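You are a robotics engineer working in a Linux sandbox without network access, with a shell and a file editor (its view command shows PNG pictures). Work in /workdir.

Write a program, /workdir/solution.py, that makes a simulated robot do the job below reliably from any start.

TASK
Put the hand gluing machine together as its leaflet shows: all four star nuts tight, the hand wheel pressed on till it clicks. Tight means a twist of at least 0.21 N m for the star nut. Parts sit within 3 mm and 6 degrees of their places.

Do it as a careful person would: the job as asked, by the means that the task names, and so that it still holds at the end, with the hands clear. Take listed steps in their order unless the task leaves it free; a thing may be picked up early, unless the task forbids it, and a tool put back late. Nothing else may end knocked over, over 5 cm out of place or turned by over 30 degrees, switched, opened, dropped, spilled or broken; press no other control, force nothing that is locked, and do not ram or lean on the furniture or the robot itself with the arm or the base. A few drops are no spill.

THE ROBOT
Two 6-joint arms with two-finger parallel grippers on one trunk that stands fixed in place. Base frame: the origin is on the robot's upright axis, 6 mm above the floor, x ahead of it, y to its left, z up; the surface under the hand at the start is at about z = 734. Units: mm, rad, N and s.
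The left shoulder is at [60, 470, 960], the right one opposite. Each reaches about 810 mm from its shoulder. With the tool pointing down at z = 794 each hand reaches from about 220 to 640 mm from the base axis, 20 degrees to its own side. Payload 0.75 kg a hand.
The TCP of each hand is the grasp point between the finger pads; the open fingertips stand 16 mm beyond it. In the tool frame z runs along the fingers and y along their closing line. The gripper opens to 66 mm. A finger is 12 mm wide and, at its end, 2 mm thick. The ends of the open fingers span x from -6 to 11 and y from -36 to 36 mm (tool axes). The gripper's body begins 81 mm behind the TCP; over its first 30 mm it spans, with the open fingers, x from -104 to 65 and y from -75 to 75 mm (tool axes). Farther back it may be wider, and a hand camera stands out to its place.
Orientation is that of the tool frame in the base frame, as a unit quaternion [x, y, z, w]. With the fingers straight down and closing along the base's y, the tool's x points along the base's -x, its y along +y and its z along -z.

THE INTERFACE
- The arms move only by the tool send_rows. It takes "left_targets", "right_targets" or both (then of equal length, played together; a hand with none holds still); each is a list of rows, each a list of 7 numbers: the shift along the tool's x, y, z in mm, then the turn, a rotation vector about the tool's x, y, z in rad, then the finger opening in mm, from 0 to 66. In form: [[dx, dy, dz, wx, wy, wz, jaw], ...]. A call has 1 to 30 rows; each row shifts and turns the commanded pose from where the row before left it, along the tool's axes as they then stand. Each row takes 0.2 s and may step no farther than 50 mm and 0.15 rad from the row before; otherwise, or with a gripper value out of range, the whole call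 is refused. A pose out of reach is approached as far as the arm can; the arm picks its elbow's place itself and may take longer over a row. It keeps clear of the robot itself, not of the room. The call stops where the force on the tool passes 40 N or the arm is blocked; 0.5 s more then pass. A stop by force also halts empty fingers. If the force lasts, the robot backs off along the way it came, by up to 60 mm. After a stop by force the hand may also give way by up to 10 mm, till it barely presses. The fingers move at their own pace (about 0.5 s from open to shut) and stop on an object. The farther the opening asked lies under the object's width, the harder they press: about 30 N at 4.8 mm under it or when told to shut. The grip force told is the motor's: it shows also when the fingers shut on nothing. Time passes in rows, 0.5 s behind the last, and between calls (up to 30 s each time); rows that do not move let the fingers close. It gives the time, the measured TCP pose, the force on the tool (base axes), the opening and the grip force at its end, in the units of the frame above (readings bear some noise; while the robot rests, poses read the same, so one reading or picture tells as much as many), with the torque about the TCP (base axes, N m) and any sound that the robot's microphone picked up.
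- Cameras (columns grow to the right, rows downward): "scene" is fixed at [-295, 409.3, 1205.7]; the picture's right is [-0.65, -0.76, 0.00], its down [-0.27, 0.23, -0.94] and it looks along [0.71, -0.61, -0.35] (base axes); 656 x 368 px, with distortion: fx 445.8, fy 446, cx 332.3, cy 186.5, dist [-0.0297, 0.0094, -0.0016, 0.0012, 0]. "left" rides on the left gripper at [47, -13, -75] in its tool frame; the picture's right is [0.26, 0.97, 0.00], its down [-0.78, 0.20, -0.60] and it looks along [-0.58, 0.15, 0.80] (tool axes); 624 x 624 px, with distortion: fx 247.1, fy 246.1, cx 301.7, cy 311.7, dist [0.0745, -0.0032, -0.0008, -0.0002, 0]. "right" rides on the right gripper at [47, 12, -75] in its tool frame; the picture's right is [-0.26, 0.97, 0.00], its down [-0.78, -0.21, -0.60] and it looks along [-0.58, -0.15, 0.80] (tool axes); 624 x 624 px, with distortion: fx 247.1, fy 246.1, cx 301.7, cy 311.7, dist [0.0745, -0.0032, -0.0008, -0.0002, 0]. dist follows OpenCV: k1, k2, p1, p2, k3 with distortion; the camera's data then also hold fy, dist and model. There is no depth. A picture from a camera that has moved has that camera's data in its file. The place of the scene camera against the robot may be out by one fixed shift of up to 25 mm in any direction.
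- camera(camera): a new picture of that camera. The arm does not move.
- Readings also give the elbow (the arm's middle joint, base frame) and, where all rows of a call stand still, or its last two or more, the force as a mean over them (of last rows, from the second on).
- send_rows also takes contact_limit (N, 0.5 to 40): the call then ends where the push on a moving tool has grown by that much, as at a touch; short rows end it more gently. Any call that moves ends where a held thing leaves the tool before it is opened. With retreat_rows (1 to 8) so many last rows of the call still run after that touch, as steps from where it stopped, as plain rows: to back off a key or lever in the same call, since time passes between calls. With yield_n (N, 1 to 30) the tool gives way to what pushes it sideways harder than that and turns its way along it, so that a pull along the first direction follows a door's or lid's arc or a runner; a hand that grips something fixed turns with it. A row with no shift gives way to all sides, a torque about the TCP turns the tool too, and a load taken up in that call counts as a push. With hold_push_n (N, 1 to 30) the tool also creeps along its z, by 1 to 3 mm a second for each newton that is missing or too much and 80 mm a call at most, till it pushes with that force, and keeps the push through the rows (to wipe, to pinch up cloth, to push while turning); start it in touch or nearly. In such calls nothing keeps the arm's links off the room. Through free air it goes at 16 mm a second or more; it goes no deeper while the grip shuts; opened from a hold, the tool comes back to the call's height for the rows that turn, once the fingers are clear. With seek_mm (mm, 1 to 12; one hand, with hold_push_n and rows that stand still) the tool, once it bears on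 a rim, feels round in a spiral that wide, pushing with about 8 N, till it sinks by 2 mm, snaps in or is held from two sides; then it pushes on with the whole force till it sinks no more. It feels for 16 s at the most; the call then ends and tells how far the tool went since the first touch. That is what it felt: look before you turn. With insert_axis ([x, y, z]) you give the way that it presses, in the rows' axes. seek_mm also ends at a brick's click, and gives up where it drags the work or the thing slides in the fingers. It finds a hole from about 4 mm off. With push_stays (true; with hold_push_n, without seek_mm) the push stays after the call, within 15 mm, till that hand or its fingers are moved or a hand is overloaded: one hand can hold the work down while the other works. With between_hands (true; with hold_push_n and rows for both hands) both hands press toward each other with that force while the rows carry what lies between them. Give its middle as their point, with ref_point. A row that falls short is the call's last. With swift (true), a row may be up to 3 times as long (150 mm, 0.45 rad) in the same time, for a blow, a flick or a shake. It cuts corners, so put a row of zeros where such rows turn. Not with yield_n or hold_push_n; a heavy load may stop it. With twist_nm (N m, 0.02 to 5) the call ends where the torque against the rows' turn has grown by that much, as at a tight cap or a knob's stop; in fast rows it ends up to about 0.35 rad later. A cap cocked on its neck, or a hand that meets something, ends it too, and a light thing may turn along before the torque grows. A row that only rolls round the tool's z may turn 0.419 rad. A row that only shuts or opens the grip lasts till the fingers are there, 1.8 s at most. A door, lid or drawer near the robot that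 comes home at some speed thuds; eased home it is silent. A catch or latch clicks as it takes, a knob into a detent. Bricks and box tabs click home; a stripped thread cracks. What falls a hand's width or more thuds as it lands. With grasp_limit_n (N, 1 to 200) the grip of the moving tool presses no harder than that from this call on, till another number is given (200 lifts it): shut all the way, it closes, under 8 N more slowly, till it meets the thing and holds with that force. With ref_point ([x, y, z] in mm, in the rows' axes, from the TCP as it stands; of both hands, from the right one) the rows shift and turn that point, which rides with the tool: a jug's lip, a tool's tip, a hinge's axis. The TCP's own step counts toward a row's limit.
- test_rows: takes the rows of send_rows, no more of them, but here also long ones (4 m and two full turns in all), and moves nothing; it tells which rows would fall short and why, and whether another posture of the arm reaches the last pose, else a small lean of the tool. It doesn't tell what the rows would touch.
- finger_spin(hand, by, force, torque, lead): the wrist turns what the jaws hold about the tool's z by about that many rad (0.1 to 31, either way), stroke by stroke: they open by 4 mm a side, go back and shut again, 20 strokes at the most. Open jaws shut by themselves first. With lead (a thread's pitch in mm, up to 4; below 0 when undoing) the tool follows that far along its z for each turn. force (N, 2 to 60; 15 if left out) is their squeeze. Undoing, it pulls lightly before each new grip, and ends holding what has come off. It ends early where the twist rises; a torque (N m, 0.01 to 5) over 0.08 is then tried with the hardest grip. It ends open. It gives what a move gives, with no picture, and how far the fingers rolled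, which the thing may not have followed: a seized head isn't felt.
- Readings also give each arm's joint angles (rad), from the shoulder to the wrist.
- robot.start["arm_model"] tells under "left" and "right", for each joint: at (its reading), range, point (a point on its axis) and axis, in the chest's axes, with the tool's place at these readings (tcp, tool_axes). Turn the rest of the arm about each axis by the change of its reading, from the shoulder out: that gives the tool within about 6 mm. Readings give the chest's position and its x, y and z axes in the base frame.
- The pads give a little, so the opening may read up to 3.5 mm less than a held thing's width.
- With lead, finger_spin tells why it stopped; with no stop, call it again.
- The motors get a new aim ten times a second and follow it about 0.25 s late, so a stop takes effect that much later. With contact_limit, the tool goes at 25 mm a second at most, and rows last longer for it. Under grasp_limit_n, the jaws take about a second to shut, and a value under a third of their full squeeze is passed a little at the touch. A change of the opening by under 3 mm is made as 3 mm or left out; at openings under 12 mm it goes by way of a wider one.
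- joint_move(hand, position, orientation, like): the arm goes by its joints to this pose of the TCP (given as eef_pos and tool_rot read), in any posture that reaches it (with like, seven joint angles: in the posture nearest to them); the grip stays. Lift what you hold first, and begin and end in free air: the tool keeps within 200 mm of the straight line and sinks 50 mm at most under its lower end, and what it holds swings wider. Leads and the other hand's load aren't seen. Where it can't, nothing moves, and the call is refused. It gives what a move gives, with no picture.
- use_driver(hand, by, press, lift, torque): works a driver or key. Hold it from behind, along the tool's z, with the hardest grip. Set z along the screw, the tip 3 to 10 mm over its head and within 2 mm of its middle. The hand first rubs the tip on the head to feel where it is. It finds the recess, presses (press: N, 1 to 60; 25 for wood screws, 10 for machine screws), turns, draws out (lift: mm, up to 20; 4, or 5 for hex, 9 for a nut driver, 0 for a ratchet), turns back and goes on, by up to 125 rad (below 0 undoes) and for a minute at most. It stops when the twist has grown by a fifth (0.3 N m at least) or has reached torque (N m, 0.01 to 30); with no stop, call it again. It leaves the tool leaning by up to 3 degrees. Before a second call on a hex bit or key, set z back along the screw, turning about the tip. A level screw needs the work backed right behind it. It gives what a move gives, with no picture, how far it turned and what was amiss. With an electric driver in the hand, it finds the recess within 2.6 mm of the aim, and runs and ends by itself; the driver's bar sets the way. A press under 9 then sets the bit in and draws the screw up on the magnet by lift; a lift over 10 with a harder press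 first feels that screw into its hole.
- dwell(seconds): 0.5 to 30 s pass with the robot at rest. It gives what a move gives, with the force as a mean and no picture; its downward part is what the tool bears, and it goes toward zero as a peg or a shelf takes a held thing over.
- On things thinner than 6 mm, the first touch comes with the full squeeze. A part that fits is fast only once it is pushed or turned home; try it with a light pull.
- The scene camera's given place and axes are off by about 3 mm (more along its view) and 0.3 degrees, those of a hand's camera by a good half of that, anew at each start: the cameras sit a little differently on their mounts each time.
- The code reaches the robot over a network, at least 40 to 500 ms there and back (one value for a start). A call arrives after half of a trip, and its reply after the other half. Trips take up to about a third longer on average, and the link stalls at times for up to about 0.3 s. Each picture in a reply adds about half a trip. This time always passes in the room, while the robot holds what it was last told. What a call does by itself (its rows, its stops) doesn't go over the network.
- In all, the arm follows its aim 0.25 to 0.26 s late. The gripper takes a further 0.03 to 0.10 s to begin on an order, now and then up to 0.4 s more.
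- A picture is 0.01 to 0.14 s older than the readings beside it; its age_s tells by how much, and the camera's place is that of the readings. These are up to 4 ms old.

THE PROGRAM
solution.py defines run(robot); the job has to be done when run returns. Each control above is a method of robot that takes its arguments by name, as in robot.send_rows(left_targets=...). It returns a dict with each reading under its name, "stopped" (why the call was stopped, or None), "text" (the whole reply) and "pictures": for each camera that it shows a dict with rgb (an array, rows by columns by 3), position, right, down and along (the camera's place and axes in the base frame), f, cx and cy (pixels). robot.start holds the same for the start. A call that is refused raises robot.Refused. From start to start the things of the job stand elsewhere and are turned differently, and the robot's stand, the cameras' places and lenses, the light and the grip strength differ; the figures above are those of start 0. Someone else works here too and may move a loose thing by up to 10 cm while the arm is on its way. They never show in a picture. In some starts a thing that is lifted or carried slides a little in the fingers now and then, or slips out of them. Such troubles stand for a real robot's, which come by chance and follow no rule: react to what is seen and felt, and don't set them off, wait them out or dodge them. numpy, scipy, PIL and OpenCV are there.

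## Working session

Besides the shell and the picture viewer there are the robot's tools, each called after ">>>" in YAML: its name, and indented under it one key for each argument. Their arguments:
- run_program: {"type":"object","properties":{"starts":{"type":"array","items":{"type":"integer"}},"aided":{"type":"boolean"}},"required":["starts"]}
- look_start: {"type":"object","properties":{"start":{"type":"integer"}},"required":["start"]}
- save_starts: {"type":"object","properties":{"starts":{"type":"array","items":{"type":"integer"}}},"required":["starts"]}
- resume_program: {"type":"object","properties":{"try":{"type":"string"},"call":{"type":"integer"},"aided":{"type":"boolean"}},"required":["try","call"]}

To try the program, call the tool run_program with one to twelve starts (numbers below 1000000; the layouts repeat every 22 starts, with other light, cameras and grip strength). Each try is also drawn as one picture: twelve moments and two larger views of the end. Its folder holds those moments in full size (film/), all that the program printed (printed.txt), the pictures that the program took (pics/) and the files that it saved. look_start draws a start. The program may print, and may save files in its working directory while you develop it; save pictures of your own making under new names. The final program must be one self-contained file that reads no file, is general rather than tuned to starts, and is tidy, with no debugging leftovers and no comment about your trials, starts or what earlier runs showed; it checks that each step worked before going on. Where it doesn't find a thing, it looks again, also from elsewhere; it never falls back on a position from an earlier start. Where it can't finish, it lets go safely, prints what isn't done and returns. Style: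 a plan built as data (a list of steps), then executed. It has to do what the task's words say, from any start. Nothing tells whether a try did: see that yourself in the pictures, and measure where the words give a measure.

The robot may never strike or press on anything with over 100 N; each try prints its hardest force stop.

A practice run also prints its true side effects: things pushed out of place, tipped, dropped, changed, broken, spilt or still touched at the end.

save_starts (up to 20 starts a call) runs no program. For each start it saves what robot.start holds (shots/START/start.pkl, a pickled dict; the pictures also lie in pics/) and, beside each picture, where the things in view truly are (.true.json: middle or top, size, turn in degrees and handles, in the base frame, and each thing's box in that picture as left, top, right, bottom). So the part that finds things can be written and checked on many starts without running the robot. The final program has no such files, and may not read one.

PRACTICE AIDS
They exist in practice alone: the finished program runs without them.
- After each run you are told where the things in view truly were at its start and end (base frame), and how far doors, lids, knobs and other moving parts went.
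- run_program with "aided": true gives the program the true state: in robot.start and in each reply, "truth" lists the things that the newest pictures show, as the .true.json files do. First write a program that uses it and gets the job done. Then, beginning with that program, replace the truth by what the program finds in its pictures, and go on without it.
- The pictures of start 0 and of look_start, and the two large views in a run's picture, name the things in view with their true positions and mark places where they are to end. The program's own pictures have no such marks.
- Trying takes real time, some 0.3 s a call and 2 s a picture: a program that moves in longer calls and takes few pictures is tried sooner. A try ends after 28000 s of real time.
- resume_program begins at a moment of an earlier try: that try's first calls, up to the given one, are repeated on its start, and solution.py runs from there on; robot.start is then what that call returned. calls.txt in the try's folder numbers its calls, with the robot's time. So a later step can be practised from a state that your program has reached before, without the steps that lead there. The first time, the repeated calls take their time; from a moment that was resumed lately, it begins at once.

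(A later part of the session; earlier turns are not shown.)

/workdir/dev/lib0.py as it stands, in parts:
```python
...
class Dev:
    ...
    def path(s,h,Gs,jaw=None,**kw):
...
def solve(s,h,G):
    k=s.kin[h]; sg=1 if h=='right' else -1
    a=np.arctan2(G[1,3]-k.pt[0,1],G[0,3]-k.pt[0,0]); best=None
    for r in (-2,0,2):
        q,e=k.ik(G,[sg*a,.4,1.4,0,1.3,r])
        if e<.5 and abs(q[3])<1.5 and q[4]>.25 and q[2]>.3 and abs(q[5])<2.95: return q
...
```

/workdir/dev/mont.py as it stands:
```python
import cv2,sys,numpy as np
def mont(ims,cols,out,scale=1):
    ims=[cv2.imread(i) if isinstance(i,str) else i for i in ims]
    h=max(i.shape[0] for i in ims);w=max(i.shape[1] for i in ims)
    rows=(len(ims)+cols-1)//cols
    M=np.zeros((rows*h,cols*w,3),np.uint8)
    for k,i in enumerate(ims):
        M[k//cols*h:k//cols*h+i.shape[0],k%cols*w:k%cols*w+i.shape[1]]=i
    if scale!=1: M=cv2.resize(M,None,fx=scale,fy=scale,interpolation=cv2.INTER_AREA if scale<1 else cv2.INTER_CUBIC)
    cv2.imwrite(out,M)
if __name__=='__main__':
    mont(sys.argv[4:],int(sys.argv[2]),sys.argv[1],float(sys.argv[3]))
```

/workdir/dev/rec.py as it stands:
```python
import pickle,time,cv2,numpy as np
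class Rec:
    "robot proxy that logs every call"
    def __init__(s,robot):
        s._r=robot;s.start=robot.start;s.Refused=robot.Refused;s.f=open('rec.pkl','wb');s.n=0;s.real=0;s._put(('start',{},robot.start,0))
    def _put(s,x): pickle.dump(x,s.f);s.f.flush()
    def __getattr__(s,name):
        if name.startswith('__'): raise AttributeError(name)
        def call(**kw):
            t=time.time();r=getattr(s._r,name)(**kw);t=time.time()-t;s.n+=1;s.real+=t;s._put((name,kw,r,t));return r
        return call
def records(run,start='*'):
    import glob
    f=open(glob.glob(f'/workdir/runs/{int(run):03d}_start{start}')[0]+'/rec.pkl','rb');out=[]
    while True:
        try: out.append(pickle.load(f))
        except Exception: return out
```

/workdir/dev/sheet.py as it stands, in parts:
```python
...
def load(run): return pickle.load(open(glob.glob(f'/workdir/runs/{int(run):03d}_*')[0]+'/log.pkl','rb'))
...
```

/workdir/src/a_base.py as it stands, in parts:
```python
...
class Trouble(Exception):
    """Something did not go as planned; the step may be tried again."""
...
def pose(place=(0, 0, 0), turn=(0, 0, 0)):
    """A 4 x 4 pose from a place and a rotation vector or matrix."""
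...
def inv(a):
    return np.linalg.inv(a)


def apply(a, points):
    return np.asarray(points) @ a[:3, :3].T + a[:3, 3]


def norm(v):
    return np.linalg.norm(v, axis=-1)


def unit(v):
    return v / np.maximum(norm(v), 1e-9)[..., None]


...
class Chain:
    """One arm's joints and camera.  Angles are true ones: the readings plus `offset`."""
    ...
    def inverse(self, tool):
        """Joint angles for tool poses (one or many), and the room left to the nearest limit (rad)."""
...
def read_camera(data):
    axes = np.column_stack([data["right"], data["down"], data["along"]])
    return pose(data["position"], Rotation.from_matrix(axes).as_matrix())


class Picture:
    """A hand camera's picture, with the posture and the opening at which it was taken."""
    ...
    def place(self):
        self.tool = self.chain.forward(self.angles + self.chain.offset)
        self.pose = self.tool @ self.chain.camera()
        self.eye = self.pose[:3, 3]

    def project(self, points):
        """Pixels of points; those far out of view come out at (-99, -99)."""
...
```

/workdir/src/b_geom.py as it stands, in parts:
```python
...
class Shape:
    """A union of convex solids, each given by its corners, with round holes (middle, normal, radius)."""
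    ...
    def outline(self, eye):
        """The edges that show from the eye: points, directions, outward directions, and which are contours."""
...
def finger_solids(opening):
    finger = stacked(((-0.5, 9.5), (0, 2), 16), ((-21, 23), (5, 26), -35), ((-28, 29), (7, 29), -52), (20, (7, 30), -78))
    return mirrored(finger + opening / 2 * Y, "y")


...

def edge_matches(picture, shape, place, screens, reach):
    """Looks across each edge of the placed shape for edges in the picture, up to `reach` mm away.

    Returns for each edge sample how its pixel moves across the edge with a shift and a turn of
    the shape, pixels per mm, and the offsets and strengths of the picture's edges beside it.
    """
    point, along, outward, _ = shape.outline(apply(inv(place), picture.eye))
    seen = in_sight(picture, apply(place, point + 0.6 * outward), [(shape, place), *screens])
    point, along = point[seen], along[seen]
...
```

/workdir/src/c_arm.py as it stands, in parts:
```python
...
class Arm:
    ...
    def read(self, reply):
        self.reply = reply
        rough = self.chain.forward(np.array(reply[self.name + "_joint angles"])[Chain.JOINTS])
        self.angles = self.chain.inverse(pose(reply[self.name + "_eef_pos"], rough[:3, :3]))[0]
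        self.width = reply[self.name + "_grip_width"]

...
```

>>> run_program:
  starts: [11,12,13,14,15,16,17,19,20,21]
  aided: true

```text
start 11: the program ran to its end; ended at 101 s after 51 calls; force stops 0; side effects: none; picture: runs/013_start11/film.png
truly, at the start (base frame, mm): small glue trough middle [262.0, -152.0, 764.0], turned -99.0 degrees; steel glue roller middle [535.0, -380.0, 773.0], turned 93.0 degrees; rubber top roller middle [526.0, -453.0, 773.0], turned 93.0 degrees; bearing block middle [382.0, -115.0, 766.0], turned -100.0 degrees; bearing block middle [545.0, -116.0, 766.0], turned -105.0 degrees; pressure pad middle [272.0, 159.0, 759.0], turned 5.0 degrees; rubber spring middle [565.0, -54.0, 754.0], turned -34.0 degrees; bridge bar middle [511.0, 25.0, 751.0], turned -6.0 degrees; bearing block middle [438.0, -46.0, 766.0], turned -79.0 degrees; bearing block middle [457.0, -95.0, 766.0], turned -88.0 degrees; pressure pad middle [379.0, -17.0, 759.0], turned 179.0 degrees; rubber spring middle [494.0, -238.0, 754.0], turned 120.0 degrees; bridge bar middle [574.0, 147.0, 751.0], turned 22.0 degrees; feed plate middle [277.0, 91.0, 767.0], turned 0.0 degrees; stripper comb middle [433.0, -548.0, 767.0], turned 6.0 degrees; star nut middle [544.0, -285.0, 755.0], turned 93.0 degrees
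truly, at the end (base frame, mm): small glue trough middle [262.0, -152.0, 764.0], turned -99.0 degrees; steel glue roller middle [535.0, -380.0, 773.0], turned 93.0 degrees; rubber top roller middle [526.0, -453.0, 773.0], turned 93.0 degrees; bearing block middle [545.0, -116.0, 766.0], turned -105.0 degrees; pressure pad middle [272.0, 159.0, 759.0], turned 5.0 degrees; rubber spring middle [565.0, -54.0, 754.0], turned -34.0 degrees; bridge bar middle [511.0, 25.0, 751.0], turned -6.0 degrees; bearing block middle [438.0, -46.0, 766.0], turned -79.0 degrees; bearing block middle [457.0, -95.0, 766.0], turned -88.0 degrees; pressure pad middle [379.0, -17.0, 759.0], turned 179.0 degrees; rubber spring middle [494.0, -238.0, 754.0], turned 120.0 degrees; bridge bar middle [574.0, 147.0, 751.0], turned 22.0 degrees; feed plate middle [277.0, 91.0, 767.0], turned 0.0 degrees; stripper comb middle [433.0, -548.0, 767.0], turned 6.0 degrees; star nut middle [544.0, -285.0, 755.0], turned 93.0 degrees; star nut middle [309.0, 2.0, 755.0], turned 80.0 degrees
51 61.51873302459717

start 12: the program ran to its end; ended at 103 s after 51 calls; force stops 0; side effects: none; picture: runs/013_start12/film.png
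truly, at the start (base frame, mm): small glue trough middle [331.0, -110.0, 758.0], turned -81.0 degrees; steel glue roller middle [592.0, -233.0, 767.0], turned 98.0 degrees; rubber top roller middle [590.0, -306.0, 767.0], turned 98.0 degrees; bearing block middle [417.0, 26.0, 760.0], turned -76.0 degrees; bearing block middle [564.0, 71.0, 760.0], turned -36.0 degrees; pressure pad middle [308.0, 23.0, 754.0], turned -95.0 degrees; rubber spring middle [359.0, 37.0, 748.0], turned 159.0 degrees; bridge bar middle [539.0, 230.0, 745.0], turned 8.0 degrees; bearing block middle [434.0, 118.0, 760.0], turned -109.0 degrees; bearing block middle [524.0, 144.0, 760.0], turned -101.0 degrees; pressure pad middle [229.0, 252.0, 754.0], turned 54.0 degrees; rubber spring middle [442.0, -237.0, 748.0], turned -111.0 degrees; bridge bar middle [435.0, 253.0, 745.0], turned 11.0 degrees; feed plate middle [341.0, 194.0, 761.0], turned 2.0 degrees; stripper comb middle [498.0, -419.0, 761.0], turned 4.0 degrees; star nut middle [478.0, 34.0, 749.0], turned 142.0 degrees
truly, at the end (base frame, mm): small glue trough middle [331.0, -110.0, 758.0], turned -81.0 degrees; steel glue roller middle [592.0, -233.0, 767.0], turned 98.0 degrees; rubber top roller middle [590.0, -306.0, 767.0], turned 98.0 degrees; bearing block middle [417.0, 26.0, 760.0], turned -76.0 degrees; bearing block middle [564.0, 71.0, 760.0], turned -36.0 degrees; pressure pad middle [308.0, 23.0, 754.0], turned -95.0 degrees; rubber spring middle [359.0, 37.0, 748.0], turned 159.0 degrees; bridge bar middle [539.0, 230.0, 745.0], turned 8.0 degrees; bearing block middle [434.0, 118.0, 760.0], turned -109.0 degrees; bearing block middle [524.0, 144.0, 760.0], turned -101.0 degrees; rubber spring middle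 [442.0, -237.0, 748.0], turned -111.0 degrees; bridge bar middle [435.0, 253.0, 745.0], turned 11.0 degrees; feed plate middle [341.0, 194.0, 761.0], turned 2.0 degrees; stripper comb middle [498.0, -419.0, 761.0], turned 4.0 degrees; star nut middle [478.0, 34.0, 749.0], turned 142.0 degrees; star nut middle [309.0, -292.0, 749.0], turned -66.0 degrees
51 63.050354957580566

start 13: the program ran to its end; ended at 108 s after 51 calls; force stops 0; side effects: none; picture: runs/013_start13/film.png
truly, at the start (base frame, mm): small glue trough middle [388.0, -102.0, 759.0], turned -83.0 degrees; steel glue roller middle [598.0, -208.0, 768.0], turned 101.0 degrees; rubber top roller middle [599.0, -281.0, 768.0], turned 101.0 degrees; bearing block middle [499.0, 81.0, 762.0], turned -80.0 degrees; bearing block middle [573.0, 94.0, 762.0], turned -62.0 degrees; pressure pad middle [310.0, -107.0, 755.0], turned -109.0 degrees; rubber spring middle [253.0, 241.0, 749.0], turned 55.0 degrees; bridge bar middle [653.0, 69.0, 746.0], turned -154.0 degrees; bearing block middle [454.0, 126.0, 762.0], turned -86.0 degrees; bearing block middle [586.0, 194.0, 762.0], turned -90.0 degrees; pressure pad middle [623.0, -88.0, 755.0], turned 134.0 degrees; rubber spring middle [338.0, 47.0, 749.0], turned -80.0 degrees; bridge bar middle [628.0, 279.0, 746.0], turned -51.0 degrees; feed plate middle [382.0, 218.0, 762.0], turned 8.0 degrees; stripper comb middle [653.0, -376.0, 762.0], turned -23.0 degrees; star nut middle [599.0, 10.0, 750.0], turned -161.0 degrees
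truly, at the end (base frame, mm): small glue trough middle [388.0, -102.0, 759.0], turned -83.0 degrees; steel glue roller middle [598.0, -208.0, 768.0], turned 101.0 degrees; rubber top roller middle [599.0, -281.0, 768.0], turned 101.0 degrees; bearing block middle [499.0, 81.0, 762.0], turned -80.0 degrees; bearing block middle [573.0, 94.0, 762.0], turned -62.0 degrees; pressure pad middle [310.0, -107.0, 755.0], turned -109.0 degrees; rubber spring middle [253.0, 241.0, 749.0], turned 55.0 degrees; bridge bar middle [653.0, 69.0, 746.0], turned -154.0 degrees; bearing block middle [454.0, 126.0, 762.0], turned -86.0 degrees; bearing block middle [586.0, 194.0, 762.0], turned -90.0 degrees; pressure pad middle [623.0, -88.0, 755.0], turned 134.0 degrees; rubber spring middle [338.0, 47.0, 749.0], turned -80.0 degrees; bridge bar middle [628.0, 279.0, 746.0], turned -51.0 degrees; feed plate middle [382.0, 218.0, 762.0], turned 8.0 degrees; stripper comb middle [653.0, -376.0, 762.0], turned -23.0 degrees; star nut middle [599.0, 10.0, 750.0], turned -161.0 degrees
51 62.74677133560181

start 14: the program ran to its end; ended at 105 s after 51 calls; force stops 0; side effects: none; picture: runs/013_start14/film.png
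truly, at the start (base frame, mm): small glue trough middle [315.0, -280.0, 763.0], turned -103.0 degrees; steel glue roller middle [475.0, -459.0, 772.0], turned 79.0 degrees; rubber top roller middle [449.0, -528.0, 772.0], turned 79.0 degrees; bearing block middle [484.0, -164.0, 765.0], turned -103.0 degrees; bearing block middle [603.0, -175.0, 765.0], turned -86.0 degrees; pressure pad middle [464.0, -105.0, 758.0], turned -18.0 degrees; rubber spring middle [534.0, -299.0, 753.0], turned 98.0 degrees; bridge bar middle [582.0, -26.0, 750.0], turned -72.0 degrees; bearing block middle [399.0, -100.0, 765.0], turned -113.0 degrees; bearing block middle [529.0, -86.0, 765.0], turned -86.0 degrees; pressure pad middle [424.0, -161.0, 758.0], turned -108.0 degrees; rubber spring middle [568.0, -261.0, 753.0], turned 153.0 degrees; bridge bar middle [433.0, 106.0, 750.0], turned -108.0 degrees; feed plate middle [334.0, 2.0, 766.0], turned 17.0 degrees; stripper comb middle [359.0, -629.0, 766.0], turned -12.0 degrees; star nut middle [339.0, -161.0, 754.0], turned 53.0 degrees
truly, at the end (base frame, mm): small glue trough middle [315.0, -280.0, 763.0], turned -103.0 degrees; steel glue roller middle [475.0, -459.0, 772.0], turned 79.0 degrees; rubber top roller middle [449.0, -528.0, 772.0], turned 79.0 degrees; bearing block middle [484.0, -164.0, 765.0], turned -103.0 degrees; bearing block middle [603.0, -175.0, 765.0], turned -86.0 degrees; pressure pad middle [464.0, -105.0, 758.0], turned -18.0 degrees; rubber spring middle [534.0, -299.0, 753.0], turned 98.0 degrees; bridge bar middle [582.0, -26.0, 750.0], turned -72.0 degrees; bearing block middle [399.0, -100.0, 765.0], turned -113.0 degrees; bearing block middle [529.0, -86.0, 765.0], turned -86.0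 degrees; pressure pad middle [424.0, -161.0, 758.0], turned -108.0 degrees; rubber spring middle [568.0, -261.0, 753.0], turned 153.0 degrees; bridge bar middle [433.0, 106.0, 750.0], turned -108.0 degrees; feed plate middle [334.0, 2.0, 766.0], turned 17.0 degrees; stripper comb middle [359.0, -629.0, 766.0], turned -12.0 degrees; star nut middle [339.0, -161.0, 754.0], turned 53.0 degrees
51 62.0156466960907

start 15: the program ran to its end; ended at 97 s after 51 calls; force stops 0; side effects: none; picture: runs/013_start15/film.png
truly, at the start (base frame, mm): small glue trough middle [369.0, -179.0, 754.0], turned -87.0 degrees; steel glue roller middle [551.0, -395.0, 763.0], turned 85.0 degrees; rubber top roller middle [532.0, -466.0, 763.0], turned 85.0 degrees; bearing block middle [496.0, -89.0, 756.0], turned -94.0 degrees; bearing block middle [607.0, -72.0, 756.0], turned -100.0 degrees; pressure pad middle [646.0, -234.0, 749.0], turned -143.0 degrees; rubber spring middle [427.0, -91.0, 744.0], turned 22.0 degrees; bridge bar middle [542.0, 23.0, 741.0], turned -108.0 degrees; bearing block middle [525.0, -36.0, 756.0], turned -73.0 degrees; bearing block middle [645.0, -23.0, 756.0], turned -80.0 degrees; pressure pad middle [593.0, -181.0, 749.0], turned 178.0 degrees; rubber spring middle [353.0, -340.0, 744.0], turned 49.0 degrees; bridge bar middle [584.0, 99.0, 741.0], turned 61.0 degrees; feed plate middle [383.0, 60.0, 757.0], turned -3.0 degrees; stripper comb middle [495.0, -581.0, 757.0], turned -5.0 degrees; star nut middle [288.0, -166.0, 745.0], turned -93.0 degrees
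truly, at the end (base frame, mm): small glue trough middle [369.0, -179.0, 754.0], turned -87.0 degrees; steel glue roller middle [551.0, -395.0, 763.0], turned 85.0 degrees; rubber top roller middle [532.0, -466.0, 763.0], turned 85.0 degrees; bearing block middle [496.0, -89.0, 756.0], turned -94.0 degrees; bearing block middle [607.0, -72.0, 756.0], turned -100.0 degrees; pressure pad middle [646.0, -234.0, 749.0], turned -143.0 degrees; rubber spring middle [427.0, -91.0, 744.0], turned 22.0 degrees; bridge bar middle [542.0, 23.0, 741.0], turned -108.0 degrees; bearing block middle [525.0, -36.0, 756.0], turned -73.0 degrees; bearing block middle [645.0, -23.0, 756.0], turned -80.0 degrees; pressure pad middle [593.0, -181.0, 749.0], turned 178.0 degrees; rubber spring middle [353.0, -340.0, 744.0], turned 49.0 degrees; bridge bar middle [584.0, 99.0, 741.0], turned 61.0 degrees; feed plate middle [383.0, 60.0, 757.0], turned -3.0 degrees; stripper comb middle [495.0, -581.0, 757.0], turned -5.0 degrees; star nut middle [288.0, -166.0, 745.0], turned -93.0 degrees
51 59.12993574142456

start 16: the program ran to its end; ended at 99 s after 51 calls; force stops 0; side effects: none; picture: runs/013_start16/film.png
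truly, at the start (base frame, mm): small glue trough middle [628.0, -169.0, 759.0], turned -71.0 degrees; steel glue roller middle [588.0, -387.0, 768.0], turned 89.0 degrees; rubber top roller middle [574.0, -459.0, 768.0], turned 89.0 degrees; bearing block middle [405.0, -35.0, 761.0], turned -99.0 degrees; bearing block middle [553.0, -48.0, 761.0], turned -56.0 degrees; pressure pad middle [373.0, -240.0, 755.0], turned -16.0 degrees; rubber spring middle [421.0, -100.0, 749.0], turned 46.0 degrees; bridge bar middle [608.0, 117.0, 746.0], turned 131.0 degrees; bearing block middle [482.0, 42.0, 761.0], turned -47.0 degrees; bearing block middle [608.0, 8.0, 761.0], turned -51.0 degrees; pressure pad middle [284.0, -140.0, 755.0], turned -30.0 degrees; rubber spring middle [541.0, 86.0, 749.0], turned -104.0 degrees; bridge bar middle [324.0, 135.0, 746.0], turned -68.0 degrees; feed plate middle [351.0, 65.0, 762.0], turned 12.0 degrees; stripper comb middle [617.0, -552.0, 762.0], turned 16.0 degrees; star nut middle [295.0, -214.0, 750.0], turned -68.0 degrees
truly, at the end (base frame, mm): small glue trough middle [628.0, -169.0, 759.0], turned -71.0 degrees; steel glue roller middle [588.0, -387.0, 768.0], turned 89.0 degrees; rubber top roller middle [574.0, -459.0, 768.0], turned 89.0 degrees; bearing block middle [405.0, -35.0, 761.0], turned -99.0 degrees; bearing block middle [553.0, -48.0, 761.0], turned -56.0 degrees; pressure pad middle [373.0, -240.0, 755.0], turned -16.0 degrees; rubber spring middle [421.0, -100.0, 749.0], turned 46.0 degrees; bridge bar middle [608.0, 117.0, 746.0], turned 131.0 degrees; bearing block middle [482.0, 42.0, 761.0], turned -47.0 degrees; bearing block middle [608.0, 8.0, 761.0], turned -51.0 degrees; pressure pad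 middle [284.0, -140.0, 755.0], turned -30.0 degrees; rubber spring middle [541.0, 86.0, 749.0], turned -104.0 degrees; bridge bar middle [324.0, 135.0, 746.0], turned -68.0 degrees; feed plate middle [351.0, 65.0, 762.0], turned 12.0 degrees; stripper comb middle [617.0, -552.0, 762.0], turned 16.0 degrees; star nut middle [295.0, -214.0, 750.0], turned -68.0 degrees
51 59.62212944030762

start 17: the program ran to its end; ended at 112 s after 51 calls; force stops 0; side effects: none; picture: runs/013_start17/film.png
truly, at the start (base frame, mm): small glue trough middle [261.0, -222.0, 753.0], turned -124.0 degrees; steel glue roller middle [500.0, -427.0, 762.0], turned 75.0 degrees; rubber top roller middle [470.0, -493.0, 762.0], turned 75.0 degrees; bearing block middle [394.0, -35.0, 755.0], turned -128.0 degrees; bearing block middle [443.0, -99.0, 755.0], turned -79.0 degrees; pressure pad middle [434.0, 116.0, 749.0], turned -9.0 degrees; rubber spring middle [262.0, -347.0, 743.0], turned 39.0 degrees; bridge bar middle [587.0, 69.0, 740.0], turned 163.0 degrees; bearing block middle [574.0, -95.0, 755.0], turned -91.0 degrees; bearing block middle [497.0, 21.0, 755.0], turned -75.0 degrees; pressure pad middle [246.0, -84.0, 749.0], turned -9.0 degrees; rubber spring middle [302.0, -50.0, 743.0], turned -99.0 degrees; bridge bar middle [556.0, -196.0, 740.0], turned 84.0 degrees; feed plate middle [299.0, 79.0, 756.0], turned -21.0 degrees; stripper comb middle [441.0, -589.0, 756.0], turned -24.0 degrees; star nut middle [327.0, -117.0, 744.0], turned -139.0 degrees
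truly, at the end (base frame, mm): small glue trough middle [261.0, -222.0, 753.0], turned -124.0 degrees; steel glue roller middle [500.0, -427.0, 762.0], turned 75.0 degrees; rubber top roller middle [470.0, -493.0, 762.0], turned 75.0 degrees; bearing block middle [394.0, -35.0, 755.0], turned -128.0 degrees; bearing block middle [443.0, -99.0, 755.0], turned -79.0 degrees; pressure pad middle [434.0, 116.0, 749.0], turned -9.0 degrees; rubber spring middle [262.0, -347.0, 743.0], turned 39.0 degrees; bridge bar middle [587.0, 69.0, 740.0], turned 163.0 degrees; bearing block middle [574.0, -95.0, 755.0], turned -91.0 degrees; bearing block middle [497.0, 21.0, 755.0], turned -75.0 degrees; pressure pad middle [246.0, -84.0, 749.0], turned -9.0 degrees; rubber spring middle [302.0, -50.0, 743.0], turned -99.0 degrees; bridge bar middle [556.0, -196.0, 740.0], turned 84.0 degrees; feed plate middle [299.0, 79.0, 756.0], turned -21.0 degrees; stripper comb middle [441.0, -589.0, 756.0], turned -24.0 degrees; star nut middle [327.0, -117.0, 744.0], turned -139.0 degrees
51 64.67064642906189

start 19: the program ran to its end; ended at 100 s after 51 calls; force stops 0; side effects: none; picture: runs/013_start19/film.png
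truly, at the start (base frame, mm): small glue trough middle [272.0, -209.0, 765.0], turned -69.0 degrees; steel glue roller middle [470.0, -319.0, 774.0], turned 101.0 degrees; rubber top roller middle [471.0, -392.0, 774.0], turned 101.0 degrees; bearing block middle [312.0, -25.0, 767.0], turned -92.0 degrees; bearing block middle [565.0, -44.0, 767.0], turned -104.0 degrees; pressure pad middle [299.0, -76.0, 760.0], turned -45.0 degrees; rubber spring middle [531.0, -190.0, 755.0], turned 0.0 degrees; bridge bar middle [498.0, 75.0, 752.0], turned -101.0 degrees; bearing block middle [509.0, -35.0, 767.0], turned -108.0 degrees; bearing block middle [440.0, 5.0, 767.0], turned -103.0 degrees; pressure pad middle [379.0, -36.0, 760.0], turned -62.0 degrees; rubber spring middle [565.0, -155.0, 755.0], turned 27.0 degrees; bridge bar middle [515.0, 188.0, 752.0], turned 94.0 degrees; feed plate middle [332.0, 151.0, 768.0], turned -27.0 degrees; stripper comb middle [512.0, -493.0, 768.0], turned 14.0 degrees; star nut middle [306.0, 41.0, 756.0], turned 22.0 degrees
truly, at the end (base frame, mm): small glue trough middle [272.0, -209.0, 765.0], turned -69.0 degrees; steel glue roller middle [470.0, -319.0, 774.0], turned 101.0 degrees; rubber top roller middle [471.0, -392.0, 774.0], turned 101.0 degrees; bearing block middle [312.0, -25.0, 767.0], turned -92.0 degrees; bearing block middle [565.0, -44.0, 767.0], turned -104.0 degrees; pressure pad middle [299.0, -76.0, 760.0], turned -45.0 degrees; rubber spring middle [531.0, -190.0, 755.0], turned 0.0 degrees; bridge bar middle [498.0, 75.0, 752.0], turned -101.0 degrees; bearing block middle [509.0, -35.0, 767.0], turned -108.0 degrees; bearing block middle [440.0, 5.0, 767.0], turned -103.0 degrees; pressure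 pad middle [379.0, -36.0, 760.0], turned -62.0 degrees; rubber spring middle [565.0, -155.0, 755.0], turned 27.0 degrees; bridge bar middle [515.0, 188.0, 752.0], turned 94.0 degrees; feed plate middle [332.0, 151.0, 768.0], turned -27.0 degrees; stripper comb middle [512.0, -493.0, 768.0], turned 14.0 degrees; star nut middle [306.0, 41.0, 756.0], turned 22.0 degrees
51 61.11258602142334

start 20: the program ran to its end; ended at 101 s after 51 calls; force stops 0; side effects: none; picture: runs/013_start20/film.png
truly, at the start (base frame, mm): small glue trough middle [293.0, -307.0, 766.0], turned -68.0 degrees; steel glue roller middle [520.0, -395.0, 775.0], turned 85.0 degrees; rubber top roller middle [501.0, -466.0, 775.0], turned 85.0 degrees; bearing block middle [450.0, -65.0, 768.0], turned -74.0 degrees; bearing block middle [610.0, -157.0, 768.0], turned -75.0 degrees; pressure pad middle [614.0, -62.0, 762.0], turned -51.0 degrees; rubber spring middle [509.0, -104.0, 756.0], turned -120.0 degrees; bridge bar middle [299.0, -172.0, 753.0], turned -1.0 degrees; bearing block middle [405.0, 9.0, 768.0], turned -73.0 degrees; bearing block middle [538.0, 4.0, 768.0], turned -55.0 degrees; pressure pad middle [546.0, -164.0, 762.0], turned 3.0 degrees; rubber spring middle [503.0, -48.0, 756.0], turned -155.0 degrees; bridge bar middle [625.0, 127.0, 753.0], turned 48.0 degrees; feed plate middle [379.0, 99.0, 769.0], turned -27.0 degrees; stripper comb middle [516.0, -564.0, 769.0], turned 3.0 degrees; star nut middle [346.0, -74.0, 757.0], turned -112.0 degrees
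truly, at the end (base frame, mm): small glue trough middle [293.0, -307.0, 766.0], turned -68.0 degrees; steel glue roller middle [520.0, -395.0, 775.0], turned 85.0 degrees; rubber top roller middle [501.0, -466.0, 775.0], turned 85.0 degrees; bearing block middle [450.0, -65.0, 768.0], turned -74.0 degrees; bearing block middle [610.0, -157.0, 768.0], turned -75.0 degrees; pressure pad middle [614.0, -62.0, 762.0], turned -51.0 degrees; rubber spring middle [509.0, -104.0, 756.0], turned -120.0 degrees; bridge bar middle [299.0, -172.0, 753.0], turned -1.0 degrees; bearing block middle [405.0, 9.0, 768.0], turned -73.0 degrees; bearing block middle [538.0, 4.0, 768.0], turned -55.0 degrees; pressure pad middle [546.0, -164.0, 762.0], turned 3.0 degrees; rubber spring middle [503.0, -48.0, 756.0], turned -155.0 degrees; bridge bar middle [625.0, 127.0, 753.0], turned 48.0 degrees; feed plate middle [379.0, 99.0, 769.0], turned -27.0 degrees; stripper comb middle [516.0, -564.0, 769.0], turned 3.0 degrees; star nut middle [346.0, -74.0, 757.0], turned -112.0 degrees
51 60.77637577056885

start 21: the program ran to its end; ended at 100 s after 51 calls; force stops 0; side effects: none; picture: runs/013_start21/film.png
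truly, at the start (base frame, mm): small glue trough middle [355.0, -348.0, 766.0], turned -73.0 degrees; steel glue roller middle [553.0, -444.0, 775.0], turned 113.0 degrees; rubber top roller middle [569.0, -516.0, 775.0], turned 113.0 degrees; bearing block middle [467.0, -165.0, 768.0], turned -103.0 degrees; bearing block middle [613.0, -160.0, 768.0], turned -64.0 degrees; pressure pad middle [624.0, -213.0, 761.0], turned 84.0 degrees; rubber spring middle [678.0, -254.0, 756.0], turned 180.0 degrees; bridge bar middle [665.0, -111.0, 753.0], turned -177.0 degrees; bearing block middle [437.0, -94.0, 768.0], turned -99.0 degrees; bearing block middle [555.0, -179.0, 768.0], turned -91.0 degrees; pressure pad middle [317.0, -80.0, 761.0], turned 94.0 degrees; rubber spring middle [528.0, 26.0, 756.0], turned -17.0 degrees; bridge bar middle [569.0, -48.0, 753.0], turned 47.0 degrees; feed plate middle [377.0, -8.0, 769.0], turned 10.0 degrees; stripper comb middle [633.0, -636.0, 769.0], turned 2.0 degrees; star nut middle [346.0, -136.0, 757.0], turned -69.0 degrees
truly, at the end (base frame, mm): small glue trough middle [355.0, -348.0, 766.0], turned -73.0 degrees; steel glue roller middle [553.0, -444.0, 775.0], turned 113.0 degrees; rubber top roller middle [569.0, -516.0, 775.0], turned 113.0 degrees; bearing block middle [467.0, -165.0, 768.0], turned -103.0 degrees; bearing block middle [613.0, -160.0, 768.0], turned -64.0 degrees; pressure pad middle [624.0, -213.0, 761.0], turned 84.0 degrees; rubber spring middle [678.0, -254.0, 756.0], turned 180.0 degrees; bridge bar middle [665.0, -111.0, 753.0], turned -177.0 degrees; bearing block middle [437.0, -94.0, 768.0], turned -99.0 degrees; bearing block middle [555.0, -179.0, 768.0], turned -91.0 degrees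; pressure pad middle [317.0, -80.0, 761.0], turned 94.0 degrees; rubber spring middle [528.0, 26.0, 756.0], turned -17.0 degrees; bridge bar middle [569.0, -48.0, 753.0], turned 47.0 degrees; feed plate middle [377.0, -8.0, 769.0], turned 10.0 degrees; stripper comb middle [633.0, -636.0, 769.0], turned 2.0 degrees; star nut middle [346.0, -136.0, 757.0], turned -69.0 degrees
51 61.89517259597778
```

```bash
cd /workdir; cat > src/d_calib.py <<'E'
from c_arm import *
# ---------------------------------------------------------------- calibration

def features(picture):
    """Rays and descriptors of the picture's distinct spots, away from the hand's own fingers."""
    finder = cv2.SIFT_create(1800, contrastThreshold=0.012, enable_precise_upscale=True)
    spots, looks = finder.detectAndCompute(cv2.cvtColor(picture.rgb, cv2.COLOR_RGB2GRAY), free_view(picture, 22))
    if len(spots) < 2:
        return np.zeros((0, 3)), np.zeros((0, 128), np.float32)
    return picture.rays([spot.pt for spot in spots]), np.sqrt(looks / looks.sum(1, keepdims=True))


def matched(pictures, found, tolerance):
    """Pairs of rays that show the same spot: the two pictures' numbers and the two rays."""
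    numbers, rays = [], []
    for i, j in itertools.combinations(range(len(pictures)), 2):
        a, b = (found[k][0] @ pictures[k].pose[:3, :3].T for k in (i, j))
        base = pictures[j].eye - pictures[i].eye
        if norm(base) < 50 or min(len(a), len(b)) < 2:
            continue
        alike = found[i][1] @ found[j][1].T
        alike *= abs(unit(np.cross(base, a)).astype(np.float32) @ b.T.astype(np.float32)) < max(tolerance, 0.1)
        rows, best = np.arange(len(a)), alike.argmax(1)
        first = alike[rows, best]
        mutual = first >= alike.max(0)[best]
        alike[rows, best] = 0
        good = mutual & (first > 0.85) & (1 - first < 0.5 * (1 - alike.max(1)))
        good &= (abs((unit(np.cross(base, a)) * b[best]).sum(1)) < tolerance) & ((a - b[best]) @ unit(base) > 0.03)
        if good.sum() >= 8:
            numbers += [(i, j)] * good.sum()
            rays.append(np.stack([found[i][0][good], found[j][0][best[good]]], 1))
    if not rays:
        raise Trouble("the pictures have nothing in common")
    return np.array(numbers), np.concatenate(rays)


def calibrate(chains, pictures):
    """Finds the joints' offsets and the cameras' true seats, so that all pictures agree with each other.

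    Returns the spots that the pictures have in common, as points in the room.
    """
    usual = np.tile([0.04] * 6 + [2.5] * 3 + [0.003] * 3, len(chains))
    found = [features(picture) for picture in pictures]

    def sight_lines(x):
        for chain, errors in zip(chains, (x * usual).reshape(-1, 12)):
            chain.errors = errors
        for picture in pictures:
            picture.place()
        poses = np.array([picture.pose for picture in pictures])[numbers]
        a, b = np.einsum("nkij,nkj->kni", poses[..., :3, :3], rays)
        return poses[:, 0, :3, 3], poses[:, 1, :3, 3] - poses[:, 0, :3, 3], a, b

    def misses(x):
        _, base, a, b = sight_lines(x)
        return 250 * (np.cross(base, a) * b).sum(1) / np.hypot(norm(np.cross(base, a)), norm(np.cross(base, b)))

    x = np.concatenate([chain.errors for chain in chains]) / usual
    for tolerance, widths in ((0.2, np.geomspace(15, 0.7, 14)), (0.015, np.geomspace(1.5, 0.5, 8))):
        numbers, rays = matched(pictures, found, tolerance)
        _, pair, counts = np.unique(numbers, axis=0, return_inverse=True, return_counts=True)
        for width in widths:
            miss = misses(x)
            slopes = np.column_stack([misses(x + 1e-3 * e) - miss for e in np.eye(len(x))]) * 1e3
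            trust = 1 / (1 + counts[pair] / 80) / (1 + (miss / width) ** 2 / 4) ** 2 / width ** 2
            x = x - np.linalg.solve((slopes.T * trust) @ slopes + np.eye(len(x)), slopes.T @ (trust * miss) + x)
        miss = misses(x)
    if (abs(miss) < 0.5).mean() < 0.5:
        raise Trouble("the arms could not be calibrated")
    eye, base, a, b = sight_lines(x)
    across = np.cross(a, b)
    depth = (np.cross(base, b) * across).sum(1) / (across ** 2).sum(1)
    calibrate.info = len(miss), np.median(abs(miss)), np.bincount(numbers[abs(miss) < 1].ravel())  #DEV
    return (eye + depth[:, None] * a)[(abs(miss) < 0.6) & (norm(across) > 0.15)]
E
python3 - <<'E'
s=open('/workdir/src/b_geom.py').read()
s=s.replace('''def edge_matches(''','''def free_view(picture, margin):
    """A mask of the pixels that lie at least `margin` pixels from the hand's own fingers."""
    mask = np.ones(picture.rgb.shape[:2], np.uint8)
    mask[-35:] = 0
    for finger in finger_solids(picture.opening):
        points = np.concatenate([np.linspace(a, b, 12) for a, b in itertools.combinations(finger, 2)])
        pixels = picture.project(apply(picture.tool, points))
        cv2.fillConvexPoly(mask, cv2.convexHull(pixels[pixels[:, 0] != -99].astype(np.int32)), 0)
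    return cv2.erode(mask, np.ones((2 * margin + 1, 2 * margin + 1)))


def edge_matches(''')
open('/workdir/src/b_geom.py','w').write(s)
E
cat > dev/surv.py <<'E'
import sys,glob,time;sys.path[:0]=['/workdir/src']
from d_calib import *
from rec import *
from mont import mont
np.set_printoptions(suppress=True,precision=1,linewidth=220)
def raw(s):
    R=records(11 if s in(2,18) else 12 if s<11 else 13,s);st=R[0][2]
    ch={h:Chain(st,h) for h in('left','right')};P=[];T={}
    for n,k,r,t in R:
        if n=='camera':
            h=k['camera'];c=ch[h];d=r['pictures'][h];P.append(Picture(d,c,c.inverse(read_camera(d)@inv(c.mount))[0],66));P[-1].id=len(P)-1;P[-1].read=last
            for x in r['truth']:T[tuple(x['centre'])]=x
        else:last=r
    return ch,P,list(T.values())
def survey(s):
    ch,P,T=raw(s);e,pts=pickle.load(open(f'/workdir/dev/cal/{s}.pkl','rb'))
    for c,x in zip(ch.values(),e):c.errors=x
    for p in P:p.place()
    return ch,P,T,pts
if __name__=='__main__':
    m=np.r_[[1e3]*6,1,1,1,[1e3]*3]
    for s in eval(sys.argv[1]):
        ch,P,T=raw(s);t=time.time();pts=calibrate(list(ch.values()),P)
        pickle.dump(([c.errors for c in ch.values()],pts),open(f'/workdir/dev/cal/{s}.pkl','wb'))
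        n,med,cnt=calibrate.info
        print(s,'%.0fs'%(time.time()-t),n,'%.2f'%med,np.sort(cnt)[:4],' '.join('%.1f'%v for v in ch['left'].errors*m),'|',' '.join('%.1f'%v for v in ch['right'].errors*m))
E
mkdir -p dev/cal; cd dev; export OMP_NUM_THREADS=1; python3 surv.py "range(0,22,2)" & python3 surv.py "range(1,22,2)"; wait
```

```text
0 5s 4929 0.17 [142 146 149 153] 11.1 -1.4 -3.7 -43.0 9.4 30.1 -0.0 0.8 -1.4 -2.3 0.1 -0.2 | 7.3 -3.1 -1.8 -14.7 -7.5 -16.8 -1.1 0.7 1.1 0.0 1.1 0.6
2 5s 6141 0.16 [132 166 178 187] 7.1 -6.7 9.3 -37.3 -10.6 32.5 -4.2 2.2 0.9 3.1 -1.3 -1.3 | 13.4 1.5 -7.0 -21.5 -13.0 34.8 1.6 -0.9 -2.7 -0.0 3.3 2.8
4 5s 5357 0.14 [113 179 186 198] -3.3 -5.8 1.3 5.2 -4.9 12.6 0.1 1.6 -1.7 1.2 1.9 1.1 | 19.2 -1.9 -3.4 -51.4 -5.2 -26.5 1.6 -0.1 -1.9 -0.1 3.3 2.3
6 5s 5367 0.16 [ 83 127 175 180] 6.9 -0.6 5.9 15.4 -62.5 -16.4 -3.4 3.0 2.0 -1.0 0.8 0.5 | -19.8 -0.5 5.6 18.8 -1.5 -47.0 0.2 0.9 -0.2 -3.9 -0.2 -0.6
8 6s 6174 0.21 [128 134 135 135] -0.1 7.4 -9.2 -3.1 6.4 70.5 -1.5 -1.7 -0.8 -3.1 4.3 2.9 | -5.8 4.1 -1.4 16.2 -10.3 -20.8 2.4 -0.1 -4.0 -0.4 -0.5 -0.5
10 5s 5386 0.16 [134 152 160 163] 7.5 1.5 -2.2 21.1 -30.0 10.4 -2.9 1.7 0.2 -2.4 -0.2 -0.3 | -13.1 1.9 0.3 -8.2 36.3 -26.8 0.9 0.8 -1.2 -2.2 -0.0 -0.3
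12 6s 5242 0.18 [ 76  97 124 136] -21.8 -1.0 4.6 51.0 6.5 -14.6 -0.3 2.3 -0.7 -0.1 2.5 1.8 | 0.3 2.8 -1.3 10.0 -9.3 4.7 1.1 -0.4 -1.6 -1.3 0.6 0.5
14 6s 5190 0.17 [137 147 161 189] 3.1 -3.0 -8.9 25.0 -39.7 20.3 0.2 -1.0 -1.1 2.2 0.8 0.5 | -14.0 -5.4 -8.5 7.0 14.8 -39.2 1.1 1.4 -0.0 0.7 1.4 0.7
16 6s 5510 0.17 [111 157 163 172] 31.6 -2.2 3.7 -71.2 -23.9 1.8 -0.1 -0.8 -3.5 0.1 -0.6 -0.4 | -3.3 -1.5 1.7 -9.1 27.0 18.5 1.7 0.3 0.6 -1.6 0.6 0.6
18 5s 4725 0.20 [ 57  95 103 103] 1.2 1.3 -5.2 -24.0 8.7 -26.7 1.5 0.4 -2.6 0.8 -1.5 -1.0 | 15.8 -4.5 -1.9 -21.6 -25.4 27.8 2.7 -0.8 -1.5 -1.5 0.3 0.5
20 5s 5327 0.19 [ 85  92 109 141] -11.1 -1.5 -1.1 42.1 -38.0 58.9 -2.7 0.5 2.8 -3.3 2.9 1.8 | -23.6 -0.5 0.0 49.3 -12.7 -13.1 -1.1 0.2 1.8 -0.1 0.9 0.5
1 6s 5043 0.16 [ 16 105 125 129] -12.6 1.7 7.7 27.5 -25.5 16.8 -1.9 2.1 -0.9 1.6 -0.8 -0.9 | -4.8 0.9 5.0 21.1 -31.0 -18.1 1.6 -1.1 -0.6 -6.0 0.1 0.1
3 6s 5318 0.24 [ 58  83  87 103] 27.9 14.1 -7.4 -113.9 -7.5 15.0 0.3 -0.2 0.2 -1.8 1.8 1.3 | -12.5 1.1 2.3 61.2 -30.9 36.7 -0.4 -1.6 0.8 -5.1 4.3 3.6
5 5s 5793 0.15 [145 149 180 216] -5.8 0.5 3.8 13.5 -20.5 -86.0 -1.5 1.5 -1.2 -3.1 -0.2 0.3 | 11.6 8.0 -6.4 -34.3 -15.4 1.0 0.0 -0.9 -1.3 0.8 1.1 0.9
7 6s 6510 0.20 [ 71  83 114 119] 19.4 2.6 -1.8 -32.1 -56.2 38.2 0.1 0.1 -1.0 -1.9 3.0 2.0 | -15.9 1.2 -0.7 12.3 3.1 -61.7 -0.6 -1.4 -1.7 -1.0 2.6 1.6
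9 6s 6052 0.19 [ 96 144 147 152] -14.0 -10.1 4.5 62.5 13.7 41.0 -2.0 2.3 -1.6 -2.0 -0.7 -0.9 | -5.6 -5.1 0.1 -3.3 46.6 42.0 1.4 0.4 -1.1 -1.4 -0.6 -0.1
11 5s 5718 0.16 [121 137 160 169] -12.8 -1.4 -2.5 47.8 -13.1 31.7 -4.4 2.6 3.2 -1.1 4.2 2.8 | 13.4 8.9 -9.8 -57.0 4.1 22.1 1.1 -1.4 -0.2 -1.1 -0.4 -0.0
13 5s 4407 0.20 [ 53 111 119 172] -14.0 9.2 -2.0 13.3 18.8 -26.3 -1.4 1.4 2.9 -3.8 2.8 2.1 | 5.5 6.1 4.4 15.4 -36.2 52.3 1.1 0.1 -0.3 -3.6 0.7 0.9
15 6s 4188 0.16 [ 67  72 144 171] 5.6 -5.4 1.4 -12.4 -4.0 -41.2 -0.7 -0.0 2.0 -4.7 0.6 0.7 | -13.5 3.0 -14.7 34.5 27.4 -9.4 3.6 -0.2 -4.6 -0.8 1.3 1.0
17 6s 5498 0.20 [ 96 121 141 165] 17.9 -3.3 3.0 -80.3 11.8 63.6 -2.3 3.9 -0.2 -0.7 2.3 1.0 | 13.3 -3.5 -1.7 -11.7 -22.3 0.1 2.2 -2.1 -3.5 -2.1 1.0 1.0
19 5s 5298 0.16 [ 95 139 144 150] -12.9 8.9 -7.9 23.2 23.6 22.9 -2.7 2.3 1.0 -2.0 0.7 0.2 | -11.0 5.8 -2.4 42.3 0.4 -24.0 2.2 -0.4 -1.4 2.0 -0.1 -0.2
21 5s 5092 0.21 [ 86 123 174 200] -21.9 -9.1 5.4 86.2 -44.7 -54.7 -1.3 2.0 0.6 1.7 0.3 0.5 | -5.4 -7.6 2.3 -14.0 1.5 -25.2 0.7 1.0 0.6 -2.9 -1.5 -1.3
```

```bash
cd /workdir/dev; cat > t1.py <<'E'
from surv import *
ims=[]
for s in (0,3,8,11,15,20):
    ch,P,T,_=survey(s)
    for h in ch:
        Q=[p for p in P if p.chain is ch[h]];p=Q[0]
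        M=np.mean([p.rgb[...,::-1] for p in Q],0);M=(255*(M/255)**.6).astype('u1')
        k=2;x0,y0=(150,200) if h=='left' else (170,200)
        im=cv2.resize(M[y0:y0+130,x0:x0+310],None,fx=k,fy=k,interpolation=cv2.INTER_CUBIC)
        sh=Shape(finger_solids(66),step=1.5);pt=sh.outline(apply(inv(p.tool),p.eye))[0]
        for u in (p.project(apply(p.tool,pt))-[x0,y0]+.5)*k-.5: cv2.circle(im,(int(u[0]*16),int(u[1]*16)),12,(255,0,255),-1,cv2.LINE_AA,4)
        ims.append(im)
mont(ims,3,'/tmp/m.png')
M[free_view(p,0)!=free_view(p,1)]=(0,0,255)
a=cv2.imread('/tmp/m.png');b=np.zeros((624,a.shape[1],3),'u1');b[:,:624]=M;cv2.imwrite('/tmp/m.png',np.vstack([a,b[190:]]))
E
python3 t1.py
```

```text
(no output)
```

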